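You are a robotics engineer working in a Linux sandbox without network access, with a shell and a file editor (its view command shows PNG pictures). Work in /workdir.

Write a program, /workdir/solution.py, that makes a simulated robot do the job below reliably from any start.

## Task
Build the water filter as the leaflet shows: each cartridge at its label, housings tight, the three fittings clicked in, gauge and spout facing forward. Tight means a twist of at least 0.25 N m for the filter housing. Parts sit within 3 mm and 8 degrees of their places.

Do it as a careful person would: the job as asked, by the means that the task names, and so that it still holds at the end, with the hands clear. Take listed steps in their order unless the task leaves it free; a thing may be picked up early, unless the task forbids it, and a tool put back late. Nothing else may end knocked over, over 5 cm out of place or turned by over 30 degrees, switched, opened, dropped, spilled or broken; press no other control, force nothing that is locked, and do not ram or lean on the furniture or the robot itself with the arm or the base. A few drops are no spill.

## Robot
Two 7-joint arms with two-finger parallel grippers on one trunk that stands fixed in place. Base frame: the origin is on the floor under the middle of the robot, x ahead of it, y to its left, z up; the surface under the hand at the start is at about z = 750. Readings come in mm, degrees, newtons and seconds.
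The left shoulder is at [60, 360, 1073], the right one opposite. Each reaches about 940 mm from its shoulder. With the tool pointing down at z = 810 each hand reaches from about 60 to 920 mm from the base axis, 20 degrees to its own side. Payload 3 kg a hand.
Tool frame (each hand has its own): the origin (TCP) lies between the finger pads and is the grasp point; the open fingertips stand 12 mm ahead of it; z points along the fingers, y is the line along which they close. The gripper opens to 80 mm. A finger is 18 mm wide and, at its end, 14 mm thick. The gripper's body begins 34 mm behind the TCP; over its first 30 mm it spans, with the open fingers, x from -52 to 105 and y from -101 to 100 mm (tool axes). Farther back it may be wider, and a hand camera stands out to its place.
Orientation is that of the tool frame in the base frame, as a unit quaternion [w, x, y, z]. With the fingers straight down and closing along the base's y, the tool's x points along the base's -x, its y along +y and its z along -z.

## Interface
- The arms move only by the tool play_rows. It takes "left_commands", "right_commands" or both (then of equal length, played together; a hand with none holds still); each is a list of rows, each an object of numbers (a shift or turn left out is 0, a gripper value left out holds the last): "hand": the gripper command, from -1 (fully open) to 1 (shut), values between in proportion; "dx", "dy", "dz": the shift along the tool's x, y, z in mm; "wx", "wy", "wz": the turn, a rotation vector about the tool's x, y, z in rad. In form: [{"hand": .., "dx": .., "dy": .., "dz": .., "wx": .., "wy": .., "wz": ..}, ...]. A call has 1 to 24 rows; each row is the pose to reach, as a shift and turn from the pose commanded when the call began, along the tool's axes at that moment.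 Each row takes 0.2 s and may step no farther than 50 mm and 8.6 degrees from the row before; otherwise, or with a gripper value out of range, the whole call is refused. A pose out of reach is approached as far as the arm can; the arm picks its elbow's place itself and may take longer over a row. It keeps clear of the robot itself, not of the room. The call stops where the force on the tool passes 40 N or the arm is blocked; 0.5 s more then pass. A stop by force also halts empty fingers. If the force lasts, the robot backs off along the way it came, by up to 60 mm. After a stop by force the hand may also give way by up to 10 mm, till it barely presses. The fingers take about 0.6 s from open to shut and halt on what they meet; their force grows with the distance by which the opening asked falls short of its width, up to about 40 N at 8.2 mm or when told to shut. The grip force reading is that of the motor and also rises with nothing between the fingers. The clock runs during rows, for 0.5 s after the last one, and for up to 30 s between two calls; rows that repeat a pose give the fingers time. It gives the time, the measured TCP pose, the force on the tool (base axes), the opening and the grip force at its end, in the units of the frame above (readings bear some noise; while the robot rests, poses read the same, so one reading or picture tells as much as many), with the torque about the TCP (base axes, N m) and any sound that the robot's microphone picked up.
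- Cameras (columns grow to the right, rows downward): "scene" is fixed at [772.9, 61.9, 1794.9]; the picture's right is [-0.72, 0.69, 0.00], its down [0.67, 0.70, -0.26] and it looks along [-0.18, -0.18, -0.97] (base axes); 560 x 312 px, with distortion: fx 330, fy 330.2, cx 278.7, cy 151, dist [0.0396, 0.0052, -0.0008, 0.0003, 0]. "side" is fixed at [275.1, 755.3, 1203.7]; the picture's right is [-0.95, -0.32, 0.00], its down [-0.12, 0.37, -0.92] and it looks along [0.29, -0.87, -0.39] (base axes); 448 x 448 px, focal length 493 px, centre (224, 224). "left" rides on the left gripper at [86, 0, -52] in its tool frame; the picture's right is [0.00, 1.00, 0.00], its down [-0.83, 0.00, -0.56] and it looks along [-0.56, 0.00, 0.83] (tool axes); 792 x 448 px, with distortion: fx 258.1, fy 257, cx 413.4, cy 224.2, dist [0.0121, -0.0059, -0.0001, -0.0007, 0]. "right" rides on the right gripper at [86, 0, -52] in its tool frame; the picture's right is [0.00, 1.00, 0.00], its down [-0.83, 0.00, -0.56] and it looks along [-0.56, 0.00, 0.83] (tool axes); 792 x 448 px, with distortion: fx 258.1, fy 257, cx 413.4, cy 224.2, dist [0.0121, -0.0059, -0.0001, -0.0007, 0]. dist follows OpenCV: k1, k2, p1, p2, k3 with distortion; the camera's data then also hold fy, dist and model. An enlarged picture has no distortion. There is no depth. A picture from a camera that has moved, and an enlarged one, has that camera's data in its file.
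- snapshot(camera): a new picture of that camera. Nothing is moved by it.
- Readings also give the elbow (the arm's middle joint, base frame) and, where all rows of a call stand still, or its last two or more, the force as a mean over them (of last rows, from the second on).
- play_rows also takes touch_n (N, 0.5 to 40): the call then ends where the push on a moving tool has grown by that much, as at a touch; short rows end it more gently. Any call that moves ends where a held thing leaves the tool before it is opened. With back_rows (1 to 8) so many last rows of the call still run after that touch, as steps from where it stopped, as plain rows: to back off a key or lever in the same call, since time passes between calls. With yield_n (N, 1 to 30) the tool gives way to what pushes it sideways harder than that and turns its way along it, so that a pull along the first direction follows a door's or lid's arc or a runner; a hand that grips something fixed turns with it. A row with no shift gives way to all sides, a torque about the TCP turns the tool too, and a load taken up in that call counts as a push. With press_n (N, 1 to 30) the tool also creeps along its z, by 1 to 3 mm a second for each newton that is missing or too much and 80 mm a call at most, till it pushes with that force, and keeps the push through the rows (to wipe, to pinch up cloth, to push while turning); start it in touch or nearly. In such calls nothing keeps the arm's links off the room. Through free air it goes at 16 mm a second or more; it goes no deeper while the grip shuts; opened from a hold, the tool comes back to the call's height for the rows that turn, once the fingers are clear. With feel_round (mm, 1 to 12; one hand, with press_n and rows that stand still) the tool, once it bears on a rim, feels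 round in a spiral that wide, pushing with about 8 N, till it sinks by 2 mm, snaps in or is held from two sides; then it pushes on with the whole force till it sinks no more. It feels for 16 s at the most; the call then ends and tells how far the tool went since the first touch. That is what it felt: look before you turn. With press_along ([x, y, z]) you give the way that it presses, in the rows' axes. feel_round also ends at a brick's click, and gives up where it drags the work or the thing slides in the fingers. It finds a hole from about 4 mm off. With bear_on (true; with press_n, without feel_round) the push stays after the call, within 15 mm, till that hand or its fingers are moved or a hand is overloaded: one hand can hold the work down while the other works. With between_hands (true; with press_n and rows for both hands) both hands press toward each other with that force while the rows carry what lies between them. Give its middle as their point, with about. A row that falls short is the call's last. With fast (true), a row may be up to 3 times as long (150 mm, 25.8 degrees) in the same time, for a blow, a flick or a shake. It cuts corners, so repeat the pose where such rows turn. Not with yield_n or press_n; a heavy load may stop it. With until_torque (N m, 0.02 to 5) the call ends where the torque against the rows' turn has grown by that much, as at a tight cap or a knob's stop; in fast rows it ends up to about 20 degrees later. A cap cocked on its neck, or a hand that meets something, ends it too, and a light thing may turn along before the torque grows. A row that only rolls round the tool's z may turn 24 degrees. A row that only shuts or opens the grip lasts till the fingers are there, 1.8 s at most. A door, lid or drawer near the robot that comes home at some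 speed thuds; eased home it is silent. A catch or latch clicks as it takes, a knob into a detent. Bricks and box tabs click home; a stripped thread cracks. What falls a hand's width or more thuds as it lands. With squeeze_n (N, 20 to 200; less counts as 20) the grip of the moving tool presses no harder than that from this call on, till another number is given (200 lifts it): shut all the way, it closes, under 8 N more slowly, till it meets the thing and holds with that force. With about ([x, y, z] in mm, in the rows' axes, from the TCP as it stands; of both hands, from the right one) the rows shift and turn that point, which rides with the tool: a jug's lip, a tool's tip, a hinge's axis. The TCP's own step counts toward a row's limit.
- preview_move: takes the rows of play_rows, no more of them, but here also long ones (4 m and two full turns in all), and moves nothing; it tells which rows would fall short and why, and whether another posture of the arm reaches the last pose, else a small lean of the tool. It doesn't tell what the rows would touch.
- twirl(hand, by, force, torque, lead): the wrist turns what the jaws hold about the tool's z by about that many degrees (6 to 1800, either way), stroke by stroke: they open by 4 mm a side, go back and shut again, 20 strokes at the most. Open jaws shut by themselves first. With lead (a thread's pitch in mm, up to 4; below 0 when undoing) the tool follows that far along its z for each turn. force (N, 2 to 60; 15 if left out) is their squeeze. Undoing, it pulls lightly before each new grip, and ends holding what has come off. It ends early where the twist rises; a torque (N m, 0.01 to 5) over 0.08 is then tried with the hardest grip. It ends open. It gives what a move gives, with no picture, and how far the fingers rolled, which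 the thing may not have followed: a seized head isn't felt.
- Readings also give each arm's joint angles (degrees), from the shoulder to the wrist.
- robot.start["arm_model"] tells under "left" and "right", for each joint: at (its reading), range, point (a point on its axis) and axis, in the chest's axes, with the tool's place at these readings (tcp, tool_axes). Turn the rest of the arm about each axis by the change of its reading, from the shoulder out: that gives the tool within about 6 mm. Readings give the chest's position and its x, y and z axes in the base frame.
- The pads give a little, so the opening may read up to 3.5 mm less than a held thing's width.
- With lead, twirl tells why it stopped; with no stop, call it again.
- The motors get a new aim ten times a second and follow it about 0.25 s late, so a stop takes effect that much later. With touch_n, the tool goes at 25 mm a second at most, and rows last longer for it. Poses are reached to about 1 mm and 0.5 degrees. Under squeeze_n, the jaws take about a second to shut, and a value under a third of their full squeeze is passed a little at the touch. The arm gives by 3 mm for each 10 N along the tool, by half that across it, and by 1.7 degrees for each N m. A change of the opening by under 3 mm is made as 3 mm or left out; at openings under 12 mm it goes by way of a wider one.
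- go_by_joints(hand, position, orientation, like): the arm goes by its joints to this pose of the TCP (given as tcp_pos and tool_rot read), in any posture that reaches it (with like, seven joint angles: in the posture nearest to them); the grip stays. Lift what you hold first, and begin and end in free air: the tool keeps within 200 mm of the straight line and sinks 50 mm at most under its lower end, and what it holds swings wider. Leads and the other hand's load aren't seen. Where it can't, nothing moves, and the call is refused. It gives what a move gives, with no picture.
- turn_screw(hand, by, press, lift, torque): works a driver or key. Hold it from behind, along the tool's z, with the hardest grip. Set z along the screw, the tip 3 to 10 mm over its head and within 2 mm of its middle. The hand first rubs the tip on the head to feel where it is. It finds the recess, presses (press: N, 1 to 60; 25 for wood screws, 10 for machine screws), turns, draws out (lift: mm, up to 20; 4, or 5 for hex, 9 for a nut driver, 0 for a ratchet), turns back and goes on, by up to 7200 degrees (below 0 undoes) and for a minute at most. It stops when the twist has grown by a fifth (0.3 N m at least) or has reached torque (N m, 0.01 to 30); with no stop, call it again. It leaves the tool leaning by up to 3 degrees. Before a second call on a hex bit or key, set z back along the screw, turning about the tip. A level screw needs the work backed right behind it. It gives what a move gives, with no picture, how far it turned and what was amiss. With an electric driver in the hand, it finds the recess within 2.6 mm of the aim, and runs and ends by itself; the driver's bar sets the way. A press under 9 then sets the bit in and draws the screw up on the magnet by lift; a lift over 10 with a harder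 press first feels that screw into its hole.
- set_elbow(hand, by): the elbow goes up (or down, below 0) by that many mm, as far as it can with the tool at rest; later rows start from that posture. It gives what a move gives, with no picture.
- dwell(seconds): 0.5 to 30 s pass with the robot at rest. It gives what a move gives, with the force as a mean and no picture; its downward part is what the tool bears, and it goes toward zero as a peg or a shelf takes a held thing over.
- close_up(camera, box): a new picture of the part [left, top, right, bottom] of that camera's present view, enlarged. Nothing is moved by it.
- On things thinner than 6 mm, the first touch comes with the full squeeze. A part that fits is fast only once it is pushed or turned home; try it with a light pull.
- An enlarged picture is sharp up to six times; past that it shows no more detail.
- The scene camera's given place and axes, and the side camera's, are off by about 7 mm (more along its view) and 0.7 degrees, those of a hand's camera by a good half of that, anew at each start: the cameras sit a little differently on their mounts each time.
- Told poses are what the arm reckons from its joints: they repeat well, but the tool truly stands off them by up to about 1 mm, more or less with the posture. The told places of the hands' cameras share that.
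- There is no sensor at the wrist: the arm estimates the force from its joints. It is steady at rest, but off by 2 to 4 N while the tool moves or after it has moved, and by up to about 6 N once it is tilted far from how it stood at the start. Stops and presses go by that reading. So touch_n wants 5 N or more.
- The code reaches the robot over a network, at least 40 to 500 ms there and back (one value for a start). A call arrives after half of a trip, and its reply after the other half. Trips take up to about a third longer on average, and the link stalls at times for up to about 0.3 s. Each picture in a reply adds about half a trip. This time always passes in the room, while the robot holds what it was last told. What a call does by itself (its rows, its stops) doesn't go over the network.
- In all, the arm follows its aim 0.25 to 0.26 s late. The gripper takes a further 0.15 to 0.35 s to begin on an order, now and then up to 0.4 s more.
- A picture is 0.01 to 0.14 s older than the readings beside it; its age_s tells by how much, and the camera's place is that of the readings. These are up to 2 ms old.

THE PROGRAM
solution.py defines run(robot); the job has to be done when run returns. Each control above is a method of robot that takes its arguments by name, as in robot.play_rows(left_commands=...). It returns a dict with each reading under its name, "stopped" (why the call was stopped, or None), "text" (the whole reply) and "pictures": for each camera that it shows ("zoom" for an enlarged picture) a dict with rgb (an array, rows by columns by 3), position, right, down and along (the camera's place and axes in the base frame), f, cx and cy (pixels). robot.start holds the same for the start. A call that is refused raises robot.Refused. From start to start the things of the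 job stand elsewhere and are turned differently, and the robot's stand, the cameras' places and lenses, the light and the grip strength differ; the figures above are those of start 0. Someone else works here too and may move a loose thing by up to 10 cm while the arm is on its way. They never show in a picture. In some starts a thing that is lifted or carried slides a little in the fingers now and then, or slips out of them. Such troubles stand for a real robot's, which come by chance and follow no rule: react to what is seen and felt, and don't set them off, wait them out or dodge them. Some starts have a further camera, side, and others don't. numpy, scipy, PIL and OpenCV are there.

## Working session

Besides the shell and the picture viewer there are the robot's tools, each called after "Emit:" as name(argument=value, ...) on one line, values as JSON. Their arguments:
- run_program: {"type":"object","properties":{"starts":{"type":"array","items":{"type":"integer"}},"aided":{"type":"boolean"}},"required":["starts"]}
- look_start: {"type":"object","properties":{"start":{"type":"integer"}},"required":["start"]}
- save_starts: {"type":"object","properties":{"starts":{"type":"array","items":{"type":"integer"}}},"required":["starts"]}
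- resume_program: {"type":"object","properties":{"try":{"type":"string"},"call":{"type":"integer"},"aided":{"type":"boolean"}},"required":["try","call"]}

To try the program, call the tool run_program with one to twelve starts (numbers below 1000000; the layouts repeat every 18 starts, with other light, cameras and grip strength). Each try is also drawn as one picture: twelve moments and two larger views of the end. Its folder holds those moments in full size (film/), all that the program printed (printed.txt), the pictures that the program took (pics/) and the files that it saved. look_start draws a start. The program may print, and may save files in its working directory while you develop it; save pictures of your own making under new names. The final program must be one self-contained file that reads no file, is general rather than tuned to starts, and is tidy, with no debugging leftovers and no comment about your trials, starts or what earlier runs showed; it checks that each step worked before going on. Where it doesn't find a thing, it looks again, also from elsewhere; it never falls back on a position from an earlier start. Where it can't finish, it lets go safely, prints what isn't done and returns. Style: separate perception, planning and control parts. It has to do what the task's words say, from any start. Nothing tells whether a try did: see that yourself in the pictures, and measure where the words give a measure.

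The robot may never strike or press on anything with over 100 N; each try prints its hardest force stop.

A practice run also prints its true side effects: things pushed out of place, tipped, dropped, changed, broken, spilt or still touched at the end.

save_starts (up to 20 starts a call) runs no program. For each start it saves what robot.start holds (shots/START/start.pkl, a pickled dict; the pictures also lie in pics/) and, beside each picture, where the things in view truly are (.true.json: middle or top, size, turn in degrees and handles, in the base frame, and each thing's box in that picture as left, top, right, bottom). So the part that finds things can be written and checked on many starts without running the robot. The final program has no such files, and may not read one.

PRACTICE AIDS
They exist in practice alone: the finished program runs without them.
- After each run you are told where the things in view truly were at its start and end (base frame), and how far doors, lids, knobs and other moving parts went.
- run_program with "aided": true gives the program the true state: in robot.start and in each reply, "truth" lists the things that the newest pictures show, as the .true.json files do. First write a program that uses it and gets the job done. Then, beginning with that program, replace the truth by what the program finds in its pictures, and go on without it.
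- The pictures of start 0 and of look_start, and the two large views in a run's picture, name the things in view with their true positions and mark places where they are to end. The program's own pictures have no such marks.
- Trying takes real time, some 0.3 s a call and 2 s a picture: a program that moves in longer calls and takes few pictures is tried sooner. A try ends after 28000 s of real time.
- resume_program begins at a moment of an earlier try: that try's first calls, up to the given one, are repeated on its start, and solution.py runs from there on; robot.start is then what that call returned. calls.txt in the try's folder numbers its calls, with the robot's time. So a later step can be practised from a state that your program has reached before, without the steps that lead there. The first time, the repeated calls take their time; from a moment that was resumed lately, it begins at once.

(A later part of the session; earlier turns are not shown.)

```bash
cd /workdir; cat src/10_geometry.py; cat dev/wrap.py dev/build.py dev/lg.sh dev/h1.py dev/pv.py dev/v.py dev/ed.py
```

```text
"""Build the water filter of the leaflet with the two-armed robot.

Lengths are mm and angles degrees; a pose is a 4 x 4 matrix.  The file has six parts:
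geometry, the kit (shapes and grasps), perception, planning, control and the job.
"""
import contextlib
import functools
import itertools
import math
import re
from collections import namedtuple
from dataclasses import dataclass, field

import cv2
import numpy as np
from scipy.interpolate import CubicSpline
from scipy.spatial.transform import Rotation

cv2.setNumThreads(1)

# ======================================================================================
# Geometry
# ======================================================================================

X, Y, Z = np.eye(3)
SAME = np.eye(4)
norm, inverse = np.linalg.norm, np.linalg.inv


def unit(v):
    return v / np.maximum(norm(v, axis=-1, keepdims=True), 1e-9)


def shift(x, y=None, z=None):
    pose = np.eye(4)
    pose[:3, 3] = x if y is None else (x, y, z)
    return pose


def turn(axis, degrees):
    pose = np.eye(4)
    pose[:3, :3] = cv2.Rodrigues(np.asarray(axis, float) * math.radians(degrees))[0]
    return pose


def around(point, rotation):
    return shift(point) @ rotation @ shift(-np.asarray(point, float))


def carry(pose, points):
    return np.asarray(points, float) @ pose[:3, :3].T + pose[:3, 3]


def place(pose):
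    return pose[..., :3, 3]


def rotation_vector(pose):
    return Rotation.from_matrix(pose[:3, :3]).as_rotvec()


def twist(step, pivot):
    """The motion made of a shift step[:3] and a turn step[3:] (rad) about pivot."""
    return shift(step[:3]) @ around(pivot, turn(step[3:], math.degrees(1)))


def untwist(motion, pivot):
    return np.r_[carry(motion, pivot) - pivot, rotation_vector(motion)]


def dot(a, b):
    return (a * b).sum(-1)


def angle_between(a, b):
    return np.degrees(np.arccos(np.clip(dot(unit(a), unit(b)), -1, 1)))


def tilt(a, b):
    """The shortest turn from one direction to another."""
    return turn(unit(np.cross(a, b)), angle_between(a, b))


def gap(a, b):
    """The mm and the degrees between two poses."""
    return norm(place(a) - place(b)), math.degrees(norm(rotation_vector(inverse(a) @ b)))


def heading(v):
    return np.degrees(np.arctan2(v[..., 1], v[..., 0]))


def at_height(pose, height):
    return shift(0, 0, height - pose[2, 3]) @ pose


def level(pose):
    return shift(place(pose)) @ turn(Z, heading(pose[:3, 0]))


def wrapped(degrees, middle=0):
    return (degrees - middle + 180) % 360 - 180 + middle


def circle(count):
    a = np.arange(count) * 2 * math.pi / count
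    return np.c_[np.cos(a), np.sin(a), 0 * a]


def lattice(*axes):
    return np.stack(np.meshgrid(*axes, indexing="ij"), -1).reshape(-1, len(axes)).astype(float)


def spaced(low, high, step):
    return np.linspace(low, high, math.ceil((high - low) / step) + 1)


def patch(half, step):
    """Level offsets that cover a square."""
    ticks = np.arange(-round(half / step), round(half / step) + 1) * step
    return lattice(ticks, ticks, [0])


class Rod(namedtuple("Rod", "start end radius")):
    """A solid cylinder with flat ends."""

    def at(self, pose):
        return Rod(carry(pose, self.start), carry(pose, self.end), self.radius)

    def split(self, vectors):
        axis = unit(np.subtract(self.end, self.start))
        along = vectors @ axis
        return along, vectors - along[..., None] * axis

    def distance(self, points):
        along, across = self.split(points - self.start)
        half = math.dist(self.start, self.end) / 2
        a, b = np.abs(along - half) - half, norm(across, axis=-1) - self.radius
        return np.hypot(np.maximum(a, 0), np.maximum(b, 0)) + np.minimum(np.maximum(a, b), 0)

    def skin(self, step):
        length = math.dist(self.start, self.end)
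        hoop = circle(math.ceil(2 * math.pi * self.radius / step))
        wall = [self.radius * hoop + z * Z for z in spaced(0, length, step)]
        ends = [radius * hoop + z * Z for radius in spaced(0, self.radius, step)[:-1] for z in (0, length)]
        return carry(shift(self.start) @ tilt(Z + 1e-6 * X, self.end - self.start), np.vstack(wall + ends))

    def hides(self, points, eye, skin=0.7):
        pz, pr = self.split(points - self.start)
        dz, dr = self.split(eye - points)
        a, b = (dr * dr).sum(1) + 1e-9, (pr * dr).sum(1)
        square = b * b - a * ((pr * pr).sum(1) - (self.radius - skin) ** 2)
        root = np.sqrt(np.maximum(square, 0))
        dz = np.where(np.abs(dz) < 1e-9, 1e-9, dz)
        near, far = (skin - pz) / dz, (math.dist(self.start, self.end) - skin - pz) / dz
        first = np.maximum(np.maximum((-b - root) / a, np.minimum(near, far)), 0)
        last = np.minimum(np.minimum((-b + root) / a, np.maximum(near, far)), 1)
        return last > first


class Block(namedtuple("Block", "low high pose", defaults=[SAME])):
    """A solid box between two corners, given in the frame pose."""

    def at(self, pose):
        return Block(self.low, self.high, pose @ self.pose)

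    def skin(self, step):
        ticks = [spaced(low, high, step) for low, high in zip(self.low, self.high)]
        faces = [lattice(*ticks[:k], ticks[k][[0, -1]], *ticks[k + 1:]) for k in range(3)]
        return carry(self.pose, np.vstack(faces))


DOWN = turn(Y, 180)  # the tool pointing down, its camera toward the robot




# ---- DEV WRAPPER ----
import pickle as _pk, io as _io, base64 as _b64, time as _time, traceback as _tb, zlib as _zl
np.set_printoptions(precision=2, suppress=True, linewidth=220)
_L = []; _D = [0]
_KEEP = {k.name: k for k in KINDS}
def _log(*a): _L.append('  ' * _D[0] + ' '.join(str(x) for x in a))
def _p(T):
    return f"[{T[0,3]:.1f} {T[1,3]:.1f} {T[2,3]:.1f} z{np.round(T[:3,2],3).tolist()} yaw{heading(T[:3,0]):.1f}]"
def _s(v):
    if isinstance(v, np.ndarray) and v.shape == (4, 4): return _p(v)
    if isinstance(v, Match): return f"{_p(v.pose)} s{v.score:.2f}"
    if isinstance(v, Part): return f"{v.kind.name}{np.round(v.middle,1).tolist()} z{np.round(v.pose[:3,2],2).tolist()} yaw{heading(v.pose[:3,0]):.0f} s{v.score:.2f}"
    if isinstance(v, Move): return f"Move({_s(v.part)} {v.side} cost{v.cost:.1f} slant{v.grasp.slant} w{v.grasp.width} pick{_p(v.pick)} drop{_p(v.drop)} {'GOAL' if v.goal else 'stop'})"
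    if isinstance(v, Stroke): return f"Stroke({v.side} cost{v.cost:.1f} slant{v.grasp and v.grasp.slant} sweep{v.sweep})"
    if isinstance(v, Arm): return v.side
    if isinstance(v, Goal): return f'Goal({v.kind.name} y{v.spot[1]:.0f} {v.state} {v.turned:.0f})'
    if isinstance(v, Kind): return v.name
    if isinstance(v, (float, np.floating)): return f"{v:.2f}"
    if isinstance(v, (bool, np.bool_, int, type(None))): return str(v)
    if isinstance(v, tuple) and len(v) == 2: return '(' + ', '.join(map(_s, v)) + ')'
    if isinstance(v, list) and v and isinstance(v[0], Part): return ''.join('\n' + '  ' * _D[0] + '      ' + _s(x) for x in v)
    return type(v).__name__
class _Rec:
    def __init__(s, robot):
        s.robot, s.start, s.Refused, s.n, s.t, s.tape, s.truth, s.pics = robot, robot.start, robot.Refused, 0, 0, [], {}, 0
    def __getattr__(s, name):
        def call(**k):
            try: r = getattr(s.robot, name)(**k)
            except s.Refused as e:
                _log(f"#{s.n}+ {name} REFUSED {e}"); s.tape.append((name, k, str(e))); raise
            s.n += 1; s.t = r.get('t', s.t)
            keep = {a: b for a, b in r.items() if a != 'pictures'}
            keep['text'] = keep['text'].split('truth')[0][:1500]
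            keep['pictures'] = {c: dict(p, rgb=cv2.imencode('.png', p['rgb'])[1]) for c, p in (r.get('pictures') or {}).items()}
            s.tape.append((name, k, keep))
            if r.get('truth') and r.get('pictures'): s.truth = r['truth']
            side = 'left' if 'left_commands' in k else 'right' if 'right_commands' in k else None
            if name == 'play_rows':
                rows = k[side + '_commands']; o = {a: b for a, b in k.items() if 'commands' not in a}
                last = ' '.join(f"{a}{b:.2f}" for a, b in rows[-1].items() if abs(b) > .004 or a == 'hand')
                heard = [x for x in r['text'].split('\n') if 'heard' in x or 'reach' in x or 'felt' in x or 'feel' in x]
                _log(f"#{s.n} t{s.t:.0f} {side[0]} {len(rows)}r {last} {o or ''} -> {r[side+'_tcp_pos']} F{r[side+'_ft_force']} T{r[side+'_ft_torque']} w{r[side+'_grip_width']}", ('STOP ' + r['stopped'][:40]) if r['stopped'] else '', *[h[:200] for h in heard])
            elif r.get('pictures'):
                s.pics += 1; _log(f"#{s.n} {name} pic{s.pics} {k}")
            else: _log(f"#{s.n} t{s.t:.0f} {name} {keep['text'][:200]!r}", r.get(k.get('hand', '') + '_joint angles', ''))
            return r
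        return call
def _true(part):
    name = {'cap': 'end cap'}.get(part.kind.name, part.kind.name)
    c = [t for t in _R.truth if name in t['name'] and 'centre' in t]
    if not c: return ''
    t = min(c, key=lambda t: norm(part.middle - t['centre']))
    return f" | true {t['centre']} err {part.middle - t['centre']}"
_FITS = []; _GRAB = ('look_closely', 'look_at_held', 'look_at_seated', 'locate', 'find_parts')
def _lite(v):
    if isinstance(v, View): return ('view', v._id, v.tool, v.camera, [tuple(b) for b in v.blockers])
    if isinstance(v, Kind): return ('kind', v.name)
    if isinstance(v, Part): return ('part', v.kind.name, v.pose.copy(), v.score)
    if isinstance(v, Rod): return ('rod', *v)
    if isinstance(v, Match): return ('match', *v)
    if isinstance(v, Bench): return ('bench', v.board, v.base)
    if isinstance(v, Shape): return ('shape', v.clear, v.chrome, v.fixed.astype('f4'), v.round.astype('f4'), [tuple(b) for b in v.solids])
    if isinstance(v, (list, tuple)): return [_lite(x) for x in v]
    return v
_vinit = View.__init__
def _vinit2(s, *a, **k):
    _vinit(s, *a, **k); s._id = len(_R.tape) - 1
View.__init__ = _vinit2
def _trace(owner, name):
    f = getattr(owner, name) if owner else globals()[name]
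    def g(*a, **k):
        args = a[1:] if owner else a
        _log(f"{name}({', '.join(_s(x) for x in args if not isinstance(x, (list, View, Shape, Bench, Relief)))})"); _D[0] += 1; t0 = _time.process_time()
        try: r = f(*a, **k)
        finally: _D[0] -= 1
        dt = _time.process_time() - t0
        if not owner and name in _GRAB: _FITS.append(dict(name=name, n=_R.n, args=_lite(a), result=_lite(r), truth=_R.truth))
        if r is not None or dt > 2: _log(f"  = {_s(r)}" + (_true(r) if isinstance(r, Part) else '') + (f" cpu{dt:.0f}" if dt > 2 else ''))
        return r
    if owner: setattr(owner, name, g)
    else: globals()[name] = g
class _P(_pk.Pickler):
    def persistent_id(s, o): return o.name if isinstance(o, Kind) else None
class _U(_pk.Unpickler):
    def persistent_load(s, i): return _KEEP[i]
def _plain(v):
    if isinstance(v, (Part, Goal, Bench, World)): return ('@', type(v).__name__, id(v), {a: _plain(b) for a, b in vars(v).items()})
    if isinstance(v, (list, tuple)): return type(v)(map(_plain, v)) if type(v) in (list, tuple) else None
    if isinstance(v, dict): return {a: _plain(b) for a, b in v.items()}
    return v
def _unplain(v, memo):
    if isinstance(v, tuple) and v and isinstance(v[0], str) and v[0] == '@':
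        if v[2] not in memo: memo[v[2]] = globals()[v[1]](**{a: _unplain(b, memo) for a, b in v[3].items()})
        return memo[v[2]]
    if isinstance(v, (list, tuple)): return type(v)(_unplain(x, memo) for x in v)
    if isinstance(v, dict): return {a: _unplain(b, memo) for a, b in v.items()}
    return v
_STATES = {}
def _dump(job):
    st = dict(job={a: _plain(b) for a, b in vars(job).items() if a not in ('robot', 'arms', 'planner', 'load')},
              mounts={s: (a.mount_error, a.easy_joints) for s, a in job.arms.items()}, shunned=list(job.planner.shunned))
    f = _io.BytesIO(); _P(f).dump(st); _STATES[_R.n] = f.getvalue()
for _o, _names in ((Job, _JOB_TRACE), (None, _FN_TRACE), (World, ['take_stock']), (Planner, ['screw_stroke']), (Arm, ['push_down', 'feel_round', 'wring', 'unwind'])):
    for _n in _names:
        if hasattr(_o, _n) or _n in globals(): _trace(_o, _n)
_advance, _survey, _safe, _run = Job.advance, Job.survey, Job.make_safe, run
_SUM = []
def _advance2(job):
    _dump(job); _log(f"STATE {_R.n} t{_R.t:.0f} done {sum(g.state == DONE for g in job.world.goals)}")
    if _STOP and _STOP(job) or _R.t > _TMAX: raise KeyboardInterrupt
    return _advance(job)
def _survey2(job):
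    global _RESUME
    if _R.t > _TMAX: raise KeyboardInterrupt
    if not _RESUME or job.world: return _survey(job)
    st = _U(_io.BytesIO(_zl.decompress(_b64.b64decode(_RESUME)))).load()
    vars(job).update(_unplain(st['job'], {})); job.planner.shunned = st['shunned']
    for s, m in st['mounts'].items(): job.arms[s].mount_error, job.arms[s].easy_joints = m
def _safe2(job):
    if job.world or not _RESUME: _safe(job)
Job.advance, Job.survey, Job.make_safe = _advance2, _survey2, _safe2
_print = print
def print(*a):
    _log('PRINT', *a); _print(f'#{_R.n} t{_R.t:.0f}', *a)
def run(robot):
    global _R
    _R = _Rec(robot)
    if _RESUME:
        st = _pk.loads(_zl.decompress(_b64.b64decode(_START)))
        _R.start = dict(robot.start); _R.start['arm_model'] = st['arm_model']
        _R.start.update(robot.play_rows(left_commands=[{'dz': 0}])); _R.n = _N0 + 1
        _R.start['pictures'] = {s: robot.snapshot(camera=s)['pictures'][s] for s in SIDES}; _R.n += 2; _R.t = _R.start['t']
    try: _run(_R)
    except KeyboardInterrupt: print('dev stop')
    except Exception: print(_tb.format_exc()[-900:])
    finally:
        _print(f"calls {_R.n} pics {_R.pics} t {_R.t:.0f} cpu {_time.process_time():.0f}")
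        open('log.txt', 'w').write('\n'.join(_L))
        _pk.dump(dict(start=dict(_R.start), tape=_R.tape, states=_STATES, fits=_FITS, resume=_RESUME, n0=_N0), open('tape.pkl', 'wb'))
"""build.py [final] [resume=RUN:CALL] [stop=EXPR] [quiet] [extra=FILE]"""
import sys,glob,pickle,zlib,base64
o=dict((a.split('=',1)+[''])[:2] for a in sys.argv[1:])
src=''.join(open(f).read() for f in sorted(glob.glob('/workdir/src/*.py')))
if 'final' not in o:
    res=st=None;n0=0
    if 'resume' in o:
        r,n=o['resume'].split(':');n0=int(n);T=pickle.load(open(glob.glob(f'/workdir/runs/{r}*/tape.pkl')[0],'rb'))
        n0=max(k for k in T['states'] if k<=n0);print('resume at',n0)
        enc=lambda b:base64.b64encode(zlib.compress(b)).decode()
        res=enc(T['states'][n0]);st=enc(pickle.dumps({'arm_model':T['start']['arm_model']}))
    src+=f"\n_RESUME={res!r}\n_START={st!r}\n_N0={n0}\n_VERBOSE={'quiet' not in o}\n_STOP={'lambda job: '+o['stop'] if 'stop' in o else None}\n"
    src+=f"_TMAX={o.get('tmax',1500)}\nMOST_SETBACKS={o.get('setbacks',4)}\n"
    if 'extra' in o: src+=open(o['extra']).read()
    src+="_JOB_TRACE='find_bench calibrate overview survey sight_base choose_move in_reach aim pick_up sight_target set_down let_go carry_out press_ring tighten screw finish revisit make_safe put_back gather_ring'.split()\n"
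    src+="_FN_TRACE='find_board find_base refit_board calibrate find_parts look_closely locate look_at_held look_at_seated'.split()\n"
    src+=open('/workdir/dev/wrap.py').read()
compile(src,'solution.py','exec')
open(o.get('out','/workdir/solution.py'),'w').write(src)
#!/bin/bash
# lg.sh RUN CALL before after [width]
f=$(ls -d /workdir/runs/$1*)/log.txt; n=$(grep -n "#$2 " $f | head -1 | cut -d: -f1)
sed -n "$((n-$3)),$((n+$4))p" $f | sed 's/^ *//; s/ T\[[^]]*\]//; s/{.touch_n.: 8}/touch/; s/stopped in row//; s/(left hand): the force//; s/(right hand): the force//; s/{.camera.*//' | grep -v '^park\|^sight_base\|^locate(' | cut -c1-${5:-200}
from pv import *
import collections
R=collections.defaultdict(list)
for d in sorted(glob.glob(f'/workdir/runs/{sys.argv[1]}_*')):
    run=os.path.basename(d); prev=None
    for f in tape(run)['fits']:
        if f['name']!='look_at_held': 
            if f['name']=='look_closely': prev=None
            continue
        kind=KN[f['args'][0][1]]; hold=f['args'][1]; tool=f['args'][2][2]; res=f['result']
        if prev: continue
        prev=1
        c=[t for t in f['truth'] if {'cap':'end cap'}.get(kind.name,kind.name) in t['name']]
        if not c: continue
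        t=min(c,key=lambda t:norm(place(tool)-t['centre']))
        tm=carry(inverse(tool),t['centre']); pe=carry(hold,kind.middle)-tm; fe=carry(res[1],kind.middle)-tm
        pt=angle_between((tool@hold)[:3,2],Z); ft=angle_between((tool@res[1])[:3,2],Z)
        R[kind.name if kind not in CARTRIDGES else 'cart'].append((run[-2:],f['n'],pe,fe,pt-t['tilt'],ft-t['tilt'],res[2],angle_between(hold[:3,2],-Z)))
for k,v in R.items():
    pe=np.array([x[2] for x in v]);fe=np.array([x[3] for x in v])
    print(k,len(v),'prior med',np.median(pe,0),'mad',np.median(abs(pe-np.median(pe,0)),0),'fit med',np.median(fe,0),'mad',np.median(abs(fe-np.median(fe,0)),0),'score',np.percentile([x[6] for x in v],[0,10,50]))
    for x in v:
        if norm(x[2]-np.median(pe,0))>3 or norm(x[3]-np.median(pe,0))>3.5 or abs(x[4])>4 or abs(x[5])>4 or x[6]<.35: print('   ',x[0],x[1],f'sl{x[7]:.0f} prior',x[2].round(1),f'{x[4]:.0f}','fit',x[3].round(1),f'{x[5]:.0f} s{x[6]:.2f}')
import sys,glob,pickle,time,types,os
import numpy as np,cv2
sys.path.insert(0,'/workdir/dev')
from mont import mont
np.set_printoptions(precision=2,suppress=True,linewidth=200)
exec(''.join(open(f).read() for f in sorted(glob.glob('/workdir/src/*.py'))))
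STARTS=[18,20,21,22,23,25,28,33]
def load(s):
    D=pickle.load(open(f'/workdir/data/{s}.pkl','rb'))
    for v in D['views']:
        T=shift(v['p']);T[:3,:3]=v['R'];v['tool']=T
    b=np.mean([t['centre'] for t in D['truth'] if 'ring' in t['name']],0)+[95,0,0]; b[2]=755
    D['board']=b
    return D
def draw(view,items,k=1):
    im=np.clip((np.exp(view.tones[0])-.12)*95,0,255).astype(np.uint8)
    if k!=1: im=cv2.resize(im,None,fx=k,fy=k,interpolation=cv2.INTER_CUBIC)
    for shape,pose in items:
        if pose is None: continue
        e=shape.edges(pose,view.eye,view.blockers)
        for u in (view.project(e.points)[0]+.5)*k-.5:
            if np.all(abs(u)<5000): cv2.circle(im,(int(u[0]*16),int(u[1]*16)),20,(255,255,0),-1,cv2.LINE_AA,4)
    return im
def show(ims,cols=3,scale=.64): mont(ims,'/workdir/pics/a.png',cols,scale,True)
def truth_of(D,kind):
    return [t for t in D['truth'] if {'cap':'end cap'}.get(kind.name,kind.name) in t['name']]
def cmp(D,part,off=0):
    t=min(truth_of(D,part.kind),key=lambda t:norm(part.middle-t['centre']))
    return t,part.middle-off-t['centre']
KN={k.name:k for k in KINDS}
_T={}
def tape(run):
    if run not in _T: _T[run]=pickle.load(open(glob.glob(f'/workdir/runs/{run}*/tape.pkl')[0],'rb'))
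    return _T[run]
def full(v,T):
    if isinstance(v,list): return [full(x,T) for x in v]
    if not isinstance(v,tuple): return v
    if v[0]=='view':
        p=list(T['tape'][v[1]][2]['pictures'].values())[0]
        w=View(dict(p,rgb=cv2.imdecode(p['rgb'],1)),v[2],SAME,[Rod(*b) for b in v[4]]);w.camera=v[3];w.eye=place(v[3]);return w
    if v[0]=='kind': return KN[v[1]]
    if v[0]=='part': return Part(KN[v[1]],*v[2:])
    if v[0]=='rod': return Rod(*v[1:])
    if v[0]=='match': return Match(*v[1:])
    if v[0]=='bench': return Bench(*v[1:])
    if v[0]=='shape':
        s=Shape(v[1],v[2]);s.fixed,s.round,s.solids=v[3].astype(float),v[4].astype(float),[Rod(*b) for b in v[5]];return s
def fits(run,name=None,ns=None):
    T=tape(run)
    for f in T['fits']:
        if (name is None or f['name'] in name) and (ns is None or f['n'] in ns):
            yield types.SimpleNamespace(name=f['name'],n=f['n'],args=full(f['args'],T),result=full(f['result'],T),truth=f['truth'],run=run)
def true_mid(f,kind,near):
    c=[t for t in f.truth if {'cap':'end cap'}.get(kind.name,kind.name) in t['name']]
    return np.array(min(c,key=lambda t:norm(near-t['centre']))['centre']) if c else np.full(3,np.nan)
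def picture(f,before=False):
    a=f.args
    if f.name=='look_closely': return draw(a[1][0],[(a[0].kind.shape,a[0].pose if before else f.result.pose)])
    if f.name=='look_at_held': return draw(a[2],[(a[0].shape,a[2].tool@(a[1] if before else f.result.pose))])
    if f.name=='look_at_seated': return draw(a[2],[(a[0].shape,a[1] if before else f.result.pose)])
    if f.name=='locate': return draw(a[3],[(a[0],a[1] if before else f.result.pose)])
"""v.py RUN cols scale n[b]...  : draw fits"""
from pv import *
ims=[]
for a in sys.argv[4:]:
    run,a=a.split(':') if ':' in a else (sys.argv[1],a)
    for f in fits(run,None,[int(a.rstrip('b'))]): ims.append(picture(f,a.endswith('b')))
show(ims,int(sys.argv[2]),float(sys.argv[3]))
def ed(f,*pairs):
    p='/workdir/src/'+f;s=open(p).read()
    for a,b in zip(pairs[::2],pairs[1::2]):
        assert s.count(a)==1,(f,s.count(a),a[:80]);s=s.replace(a,b)
    open(p,'w').write(s)
def fn(f,name,new):
    """replace a def (function or method) by name"""
    import re
    p='/workdir/src/'+f;s=open(p).read()
    m=list(re.finditer(rf'^( *)def {name}\(',s,re.M));assert len(m)==1,(name,len(m));m=m[0]
    e=re.search(rf'\n+(?= {{0,{len(m[1])}}}[^ \n)])|\n*\Z',s[m.end():])
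    open(p,'w').write(s[:m.start()]+new.strip('\n')+s[m.end()+e.start():] if new else s[:m.start()]+s[m.end()+e.end():])
```

```bash
cd /workdir/dev; for r in 43 47 48; do echo "== $r"; grep -n "PRINT" ../runs/022_start$r/log.txt; done; grep -n "carry_out(Move(conn\|carry_out(Move(gau\|carry_out(Move(spo" ../runs/022_start4[3478]/log.txt | cut -c1-330
```

```text
== 43
568:PRINT Setback: the fingers met something beside the housing.
1327:PRINT Setback: the connector does not go into its place.
1453:PRINT Setback: the connector does not go into its place.
1576:PRINT Setback: the connector does not go into its place.
1594:PRINT dev stop
== 47
1158:PRINT Setback: the connector does not go into its place.
1319:PRINT Setback: the connector does not go into its place.
1440:PRINT Setback: the connector does not go into its place.
1574:PRINT Setback: the connector does not go into its place.
1592:PRINT dev stop
== 48
358:PRINT Setback: no sediment is seen where a hand can take it.
718:PRINT Setback: the fingers did not close on the housing.
879:PRINT Setback: a part slipped out of the fingers.
1354:PRINT Setback: the spout does not go into its place.
1415:PRINT Setback: the spout is not where it was.
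1420:PRINT Not done: spout.
../runs/022_start43/log.txt:1003:carry_out(Move(gauge[429.0, 290.4, 764.0] z[0.26, -0.96, 0.03] yaw121 s0.54 left cost20.1 slant90 w37.5 pick[432.3 278.5 769.3 z[0.014, -0.022, -1.0] yaw150.3] drop[625.2 309.1 768.1 z[-0.009, 0.005, -1.0] yaw-165.0] stop))
../runs/022_start43/log.txt:1038:carry_out(Move(gauge[614.4, 314.5, 763.3] z[0.87, -0.5, -0.01] yaw-30 s1.00 left cost13.1 slant45 w37.5 pick[626.6 307.4 770.6 z[-0.618, 0.358, -0.7] yaw149.9] drop[468.6 186.2 801.0 z[-0.354, -0.612, -0.707] yaw60.0] stop))
../runs/022_start43/log.txt:1078:carry_out(Move(gauge[467.7, 189.3, 787.0] z[0.0, 0.0, 1.0] yaw60 s1.00 left cost4.3 slant15 w16 pick[467.7 189.3 806.0 z[0.224, -0.129, -0.966] yaw150.1] drop[679.4 156.3 833.8 z[-0.002, -0.256, -0.967] yaw89.7] GOAL))
../runs/022_start43/log.txt:1094:carry_out(Move(gauge[466.0, 192.4, 790.8] z[-0.15, 0.08, 0.99] yaw60 s1.00 left cost5.2 slant15 w16 pick[463.3 193.9 809.6 z[0.361, -0.206, -0.91] yaw149.6] drop[679.4 156.3 833.8 z[-0.002, -0.256, -0.967] yaw89.7] GOAL))
../runs/022_start43/log.txt:1109:carry_out(Move(gauge[461.5, 194.8, 794.0] z[-0.24, 0.13, 0.96] yaw60 s1.00 left cost5.7 slant15 w16 pick[457.0 197.3 812.3 z[0.443, -0.252, -0.86] yaw149.7] drop[679.4 156.3 833.8 z[-0.002, -0.256, -0.967] yaw89.7] GOAL))
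../runs/022_start43/log.txt:1124:carry_out(Move(gauge[465.7, 193.0, 793.8] z[-0.18, 0.12, 0.98] yaw61 s1.00 left cost5.3 slant15 w16 pick[462.2 195.2 812.4 z[0.4, -0.234, -0.886] yaw151.2] drop[679.4 156.3 833.8 z[-0.002, -0.256, -0.967] yaw89.7] GOAL))
../runs/022_start43/log.txt:1139:carry_out(Move(gauge[460.0, 195.5, 795.1] z[-0.27, 0.15, 0.95] yaw60 s1.00 left cost5.9 slant15 w16 pick[454.9 198.3 813.1 z[0.474, -0.269, -0.838] yaw149.6] drop[679.4 156.3 833.8 z[-0.002, -0.256, -0.967] yaw89.7] GOAL))
../runs/022_start43/log.txt:1187:carry_out(Move(connector[492.4, 154.8, 764.9] z[-0.99, 0.11, -0.02] yaw-6 s0.68 left cost15.2 slant90 w15.8 pick[501.3 153.8 770.1 z[0.021, -0.002, -1.0] yaw173.8] drop[614.3 306.5 768.5 z[-0.0, -0.035, -0.999] yaw90.0] stop))
../runs/022_start43/log.txt:1225:carry_out(Move(connector[614.3, 315.7, 763.2] z[0.0, 1.0, -0.03] yaw-90 s1.00 left cost13.6 slant90 w45 pick[614.3 315.9 770.0 z[-0.0, -0.035, -0.999] yaw179.9] drop[714.3 316.0 770.0 z[-0.0, -0.035, -0.999] yaw180.0] stop))
../runs/022_start43/log.txt:1260:carry_out(Move(connector[714.6, 315.9, 763.2] z[-0.0, 1.0, -0.03] yaw-90 s1.00 left cost9.4 slant45 w15.5 pick[714.6 323.1 770.4 z[0.0, -0.731, -0.682] yaw-90.0] drop[619.7 163.5 813.6 z[0.241, -0.662, -0.709] yaw109.8] GOAL))
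../runs/022_start43/log.txt:1387:carry_out(Move(connector[711.7, 317.8, 764.1] z[-0.02, 1.0, -0.04] yaw-89 s0.62 left cost9.6 slant45 w15.5 pick[711.5 325.1 771.3 z[0.016, -0.732, -0.681] yaw-88.8] drop[615.7 159.6 813.1 z[0.613, -0.352, -0.707] yaw150.0] GOAL))
../runs/022_start43/log.txt:1511:carry_out(Move(connector[711.3, 317.3, 764.3] z[-0.02, 1.0, -0.05] yaw-89 s0.63 left cost21.6 slant45 w15.5 pick[711.1 324.7 771.4 z[0.018, -0.743, -0.669] yaw-88.6] drop[620.4 162.5 813.0 z[0.241, -0.667, -0.705] yaw110.0] GOAL))
../runs/022_start44/log.txt:949:carry_out(Move(gauge[591.4, 310.7, 764.0] z[-0.42, -0.91, 0.05] yaw70 s0.53 left cost18.5 slant90 w37.5 pick[586.2 299.6 769.6 z[-0.016, -0.044, -0.999] yaw110.3] drop[689.6 352.6 768.1 z[-0.0, 0.01, -1.0] yaw135.0] stop))
../runs/022_start44/log.txt:984:carry_out(Move(gauge[689.6, 365.6, 763.3] z[-0.01, -1.0, -0.01] yaw-90 s1.00 left cost12.9 slant45 w37.5 pick[689.6 351.6 770.6 z[0.004, 0.714, -0.7] yaw89.7] drop[571.1 323.8 801.0 z[-0.612, -0.354, -0.707] yaw30.0] stop))
../runs/022_start44/log.txt:1023:carry_out(Move(gauge[563.4, 319.8, 787.0] z[0.0, 0.0, 1.0] yaw30 s1.00 left cost4.0 slant15 w16 pick[563.4 319.8 806.0 z[0.13, -0.224, -0.966] yaw120.0] drop[777.5 206.2 833.1 z[0.002, -0.261, -0.965] yaw90.0] GOAL))
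../runs/022_start44/log.txt:1039:carry_out(Move(gauge[563.1, 322.7, 790.0] z[-0.07, 0.12, 0.99] yaw30 s1.00 left cost4.2 slant15 w16 pick[561.9 325.1 808.8 z[0.192, -0.343, -0.92] yaw119.9] drop[777.5 206.2 833.1 z[0.002, -0.261, -0.965] yaw90.0] GOAL))
../runs/022_start44/log.txt:1054:carry_out(Move(gauge[560.6, 327.3, 794.3] z[-0.13, 0.21, 0.97] yaw30 s1.00 left cost4.5 slant15 w16 pick[558.0 331.4 812.6 z[0.253, -0.423, -0.87] yaw120.0] drop[777.5 206.2 833.1 z[0.002, -0.261, -0.965] yaw90.0] GOAL))
../runs/022_start44/log.txt:1100:carry_out(Move(connector[626.4, 202.2, 764.1] z[0.01, -1.0, -0.04] yaw91 s0.71 left cost14.0 slant90 w15.8 pick[626.3 211.0 769.4 z[-0.001, 0.037, -0.999] yaw90.4] drop[632.0 335.7 768.5 z[-0.03, -0.017, -0.999] yaw-150.0] stop))
../runs/022_start44/log.txt:1135:carry_out(Move(connector[639.4, 340.1, 763.2] z[0.87, 0.5, -0.03] yaw-150 s1.00 left cost9.3 slant45 w15.5 pick[645.6 343.8 770.4 z[-0.633, -0.366, -0.682] yaw-150.0] drop[714.8 207.7 812.8 z[0.666, -0.243, -0.705] yaw160.1] GOAL))
../runs/022_start44/log.txt:1258:carry_out(Move(connector[639.4, 340.5, 763.3] z[0.86, 0.51, -0.07] yaw-149 s0.71 left cost10.1 slant45 w15.5 pick[645.8 344.3 770.3 z[-0.651, -0.385, -0.654] yaw-149.4] drop[720.3 211.8 813.0 z[0.245, -0.669, -0.702] yaw109.9] GOAL))
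../runs/022_start44/log.txt:1380:carry_out(Move(connector[640.5, 337.3, 764.0] z[0.85, 0.52, -0.06] yaw-148 s0.70 left cost21.4 slant90 w15.8 pick[648.4 342.2 768.5 z[-0.048, -0.03, -0.998] yaw31.5] drop[560.6 -101.4 767.9 z[0.017, -0.03, -0.999] yaw120.0] stop))
../runs/022_start44/log.txt:1421:carry_out(Move(connector[565.0, -110.0, 763.2] z[-0.5, 0.86, -0.03] yaw-60 s1.00 right cost15.2 slant45 w15.5 pick[561.3 -103.7 770.4 z[0.366, -0.633, -0.682] yaw-59.9] drop[715.2 204.3 813.0 z[0.71, -0.001, -0.704] yaw-179.7] GOAL))
../runs/022_start44/log.txt:1547:carry_out(Move(connector[568.9, -109.3, 764.7] z[-0.52, 0.85, -0.02] yaw-60 s0.74 left cost23.6 slant45 w15.5 pick[565.2 -103.2 772.1 z[0.374, -0.615, -0.694] yaw-58.6] drop[722.1 212.1 813.5 z[0.245, -0.668, -0.703] yaw109.6] GOAL))
../runs/022_start47/log.txt:996:carry_out(Move(gauge[463.6, 270.3, 789.1] z[0.03, -0.02, 1.0] yaw-1 s0.69 left cost3.9 slant15 w16 pick[464.2 269.9 808.1 z[-0.036, -0.238, -0.971] yaw89.6] drop[679.3 154.3 833.6 z[-0.002, -0.259, -0.966] yaw89.6] GOAL))
../runs/022_start47/log.txt:1045:carry_out(Move(connector[539.9, 170.7, 764.2] z[-1.0, -0.02, -0.03] yaw0 s0.72 left cost14.2 slant90 w15.8 pick[539.8 170.7 769.2 z[0.025, 0.0, -1.0] yaw-179.1] drop[614.6 315.7 768.2 z[-0.0, -0.035, -0.999] yaw90.0] stop))
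../runs/022_start47/log.txt:1080:carry_out(Move(connector[615.1, 315.6, 763.2] z[0.01, 1.0, -0.03] yaw-90 s1.00 left cost9.5 slant45 w15.5 pick[615.1 322.8 770.4 z[-0.004, -0.731, -0.682] yaw-90.3] drop[616.8 158.3 813.7 z[0.611, -0.356, -0.707] yaw149.9] GOAL))
../runs/022_start47/log.txt:1216:carry_out(Move(connector[614.6, 321.0, 762.5] z[-0.02, 1.0, -0.07] yaw-88 s0.71 left cost14.3 slant90 w15.8 pick[614.8 312.3 768.1 z[0.002, -0.073, -0.997] yaw91.4] drop[614.4 305.4 768.5 z[-0.0, -0.035, -0.999] yaw90.0] stop))
../runs/022_start47/log.txt:1251:carry_out(Move(connector[614.4, 314.5, 763.2] z[-0.0, 1.0, -0.03] yaw-90 s1.00 left cost9.7 slant45 w15.5 pick[614.4 321.8 770.4 z[0.0, -0.731, -0.682] yaw-90.0] drop[622.3 162.0 813.2 z[0.118, -0.7, -0.704] yaw99.9] GOAL))
../runs/022_start47/log.txt:1377:carry_out(Move(connector[613.9, 315.6, 763.6] z[0.0, 1.0, -0.05] yaw-90 s0.66 left cost21.4 slant45 w15.5 pick[614.0 323.0 770.7 z[-0.003, -0.74, -0.673] yaw-90.3] drop[621.5 161.3 813.3 z[0.237, -0.668, -0.706] yaw110.1] GOAL))
../runs/022_start47/log.txt:1499:carry_out(Move(connector[614.1, 317.2, 763.3] z[-0.01, 1.0, -0.05] yaw-89 s0.70 left cost21.6 slant45 w15.5 pick[614.1 324.6 770.4 z[0.007, -0.743, -0.67] yaw-89.5] drop[617.9 157.8 813.1 z[0.609, -0.357, -0.709] yaw150.1] GOAL))
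../runs/022_start48/log.txt:1124:carry_out(Move(gauge[564.9, 321.1, 789.1] z[0.02, -0.04, 1.0] yaw-0 s0.77 left cost3.7 slant15 w16 pick[565.4 320.4 808.1 z[-0.025, -0.22, -0.975] yaw90.1] drop[777.3 204.6 833.4 z[-0.003, -0.258, -0.966] yaw90.0] GOAL))
../runs/022_start48/log.txt:1140:carry_out(Move(gauge[565.6, 323.1, 790.2] z[-0.01, 0.11, 0.99] yaw0 s0.77 left cost4.1 slant15 w16 pick[565.4 325.2 809.1 z[0.012, -0.364, -0.931] yaw90.3] drop[777.3 204.6 833.4 z[-0.003, -0.258, -0.966] yaw90.0] GOAL))
../runs/022_start48/log.txt:1186:carry_out(Move(connector[662.7, 221.7, 765.2] z[0.85, 0.53, -0.06] yaw-148 s0.73 left cost22.3 slant90 w45 pick[663.1 221.9 772.0 z[-0.051, -0.032, -0.998] yaw122.0] drop[640.1 265.7 770.0 z[-0.0, -0.035, -0.999] yaw180.0] stop))
../runs/022_start48/log.txt:1221:carry_out(Move(connector[640.3, 265.5, 763.2] z[-0.0, 1.0, -0.03] yaw-90 s1.00 left cost9.2 slant45 w15.5 pick[640.3 272.7 770.4 z[0.002, -0.731, -0.682] yaw-89.9] drop[721.9 212.9 813.6 z[0.237, -0.665, -0.708] yaw109.9] GOAL))
../runs/022_start48/log.txt:1275:carry_out(Move(spout[593.7, -170.5, 813.7] z[-0.0, -0.01, 1.0] yaw0 s0.70 right cost2.7 slant0 w9.5 pick[616.5 -170.9 859.8 z[0.004, 0.012, -1.0] yaw-179.6] drop[721.0 -74.3 889.0 z[-0.004, -0.001, -1.0] yaw179.9] GOAL))
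../runs/022_start48/log.txt:1409:carry_out(Move(spout[696.6, -72.6, 851.8] z[0.04, -0.02, 1.0] yaw-1 s0.34 right cost1.9 slant0 w9.5 pick[721.6 -73.9 896.8 z[-0.044, 0.02, -0.999] yaw-0.8] drop[718.7 -75.5 889.0 z[-0.003, -0.001, -1.0] yaw-0.3] GOAL))
```

```bash
cd /workdir; ls runs | tail -40; ls runs/022_start48; ls runs/022_start48/pics | head; cat start0/pics/000_scene.true.json 2>/dev/null | head -c 3000; ls shots | head -30
```

```text
002_start0
003_start0
004_start2
005_start1
006_start1
007_start3
008_start1
009_start1
010_start1
011_start1
012_start13
012_start3
015_start22
016_start18
016_start20
016_start21
016_start23
016_start25
016_start28
016_start33
017_start6
018_start6
019_start1
020_start1
021_start1
022_start36
022_start37
022_start38
022_start39
022_start40
022_start41
022_start42
022_start43
022_start44
022_start45
022_start47
022_start48
calls.txt
film
film.png
log.txt
pics
printed.txt
solution.py
tape.pkl
000_left.json
000_left.png
000_right.json
000_right.png
000_scene.json
000_scene.png
000_side.json
000_side.png
001_left.json
001_left.png
0
1
10
11
12
13
14
15
16
17
2
3
4
5
6
7
8
9
```

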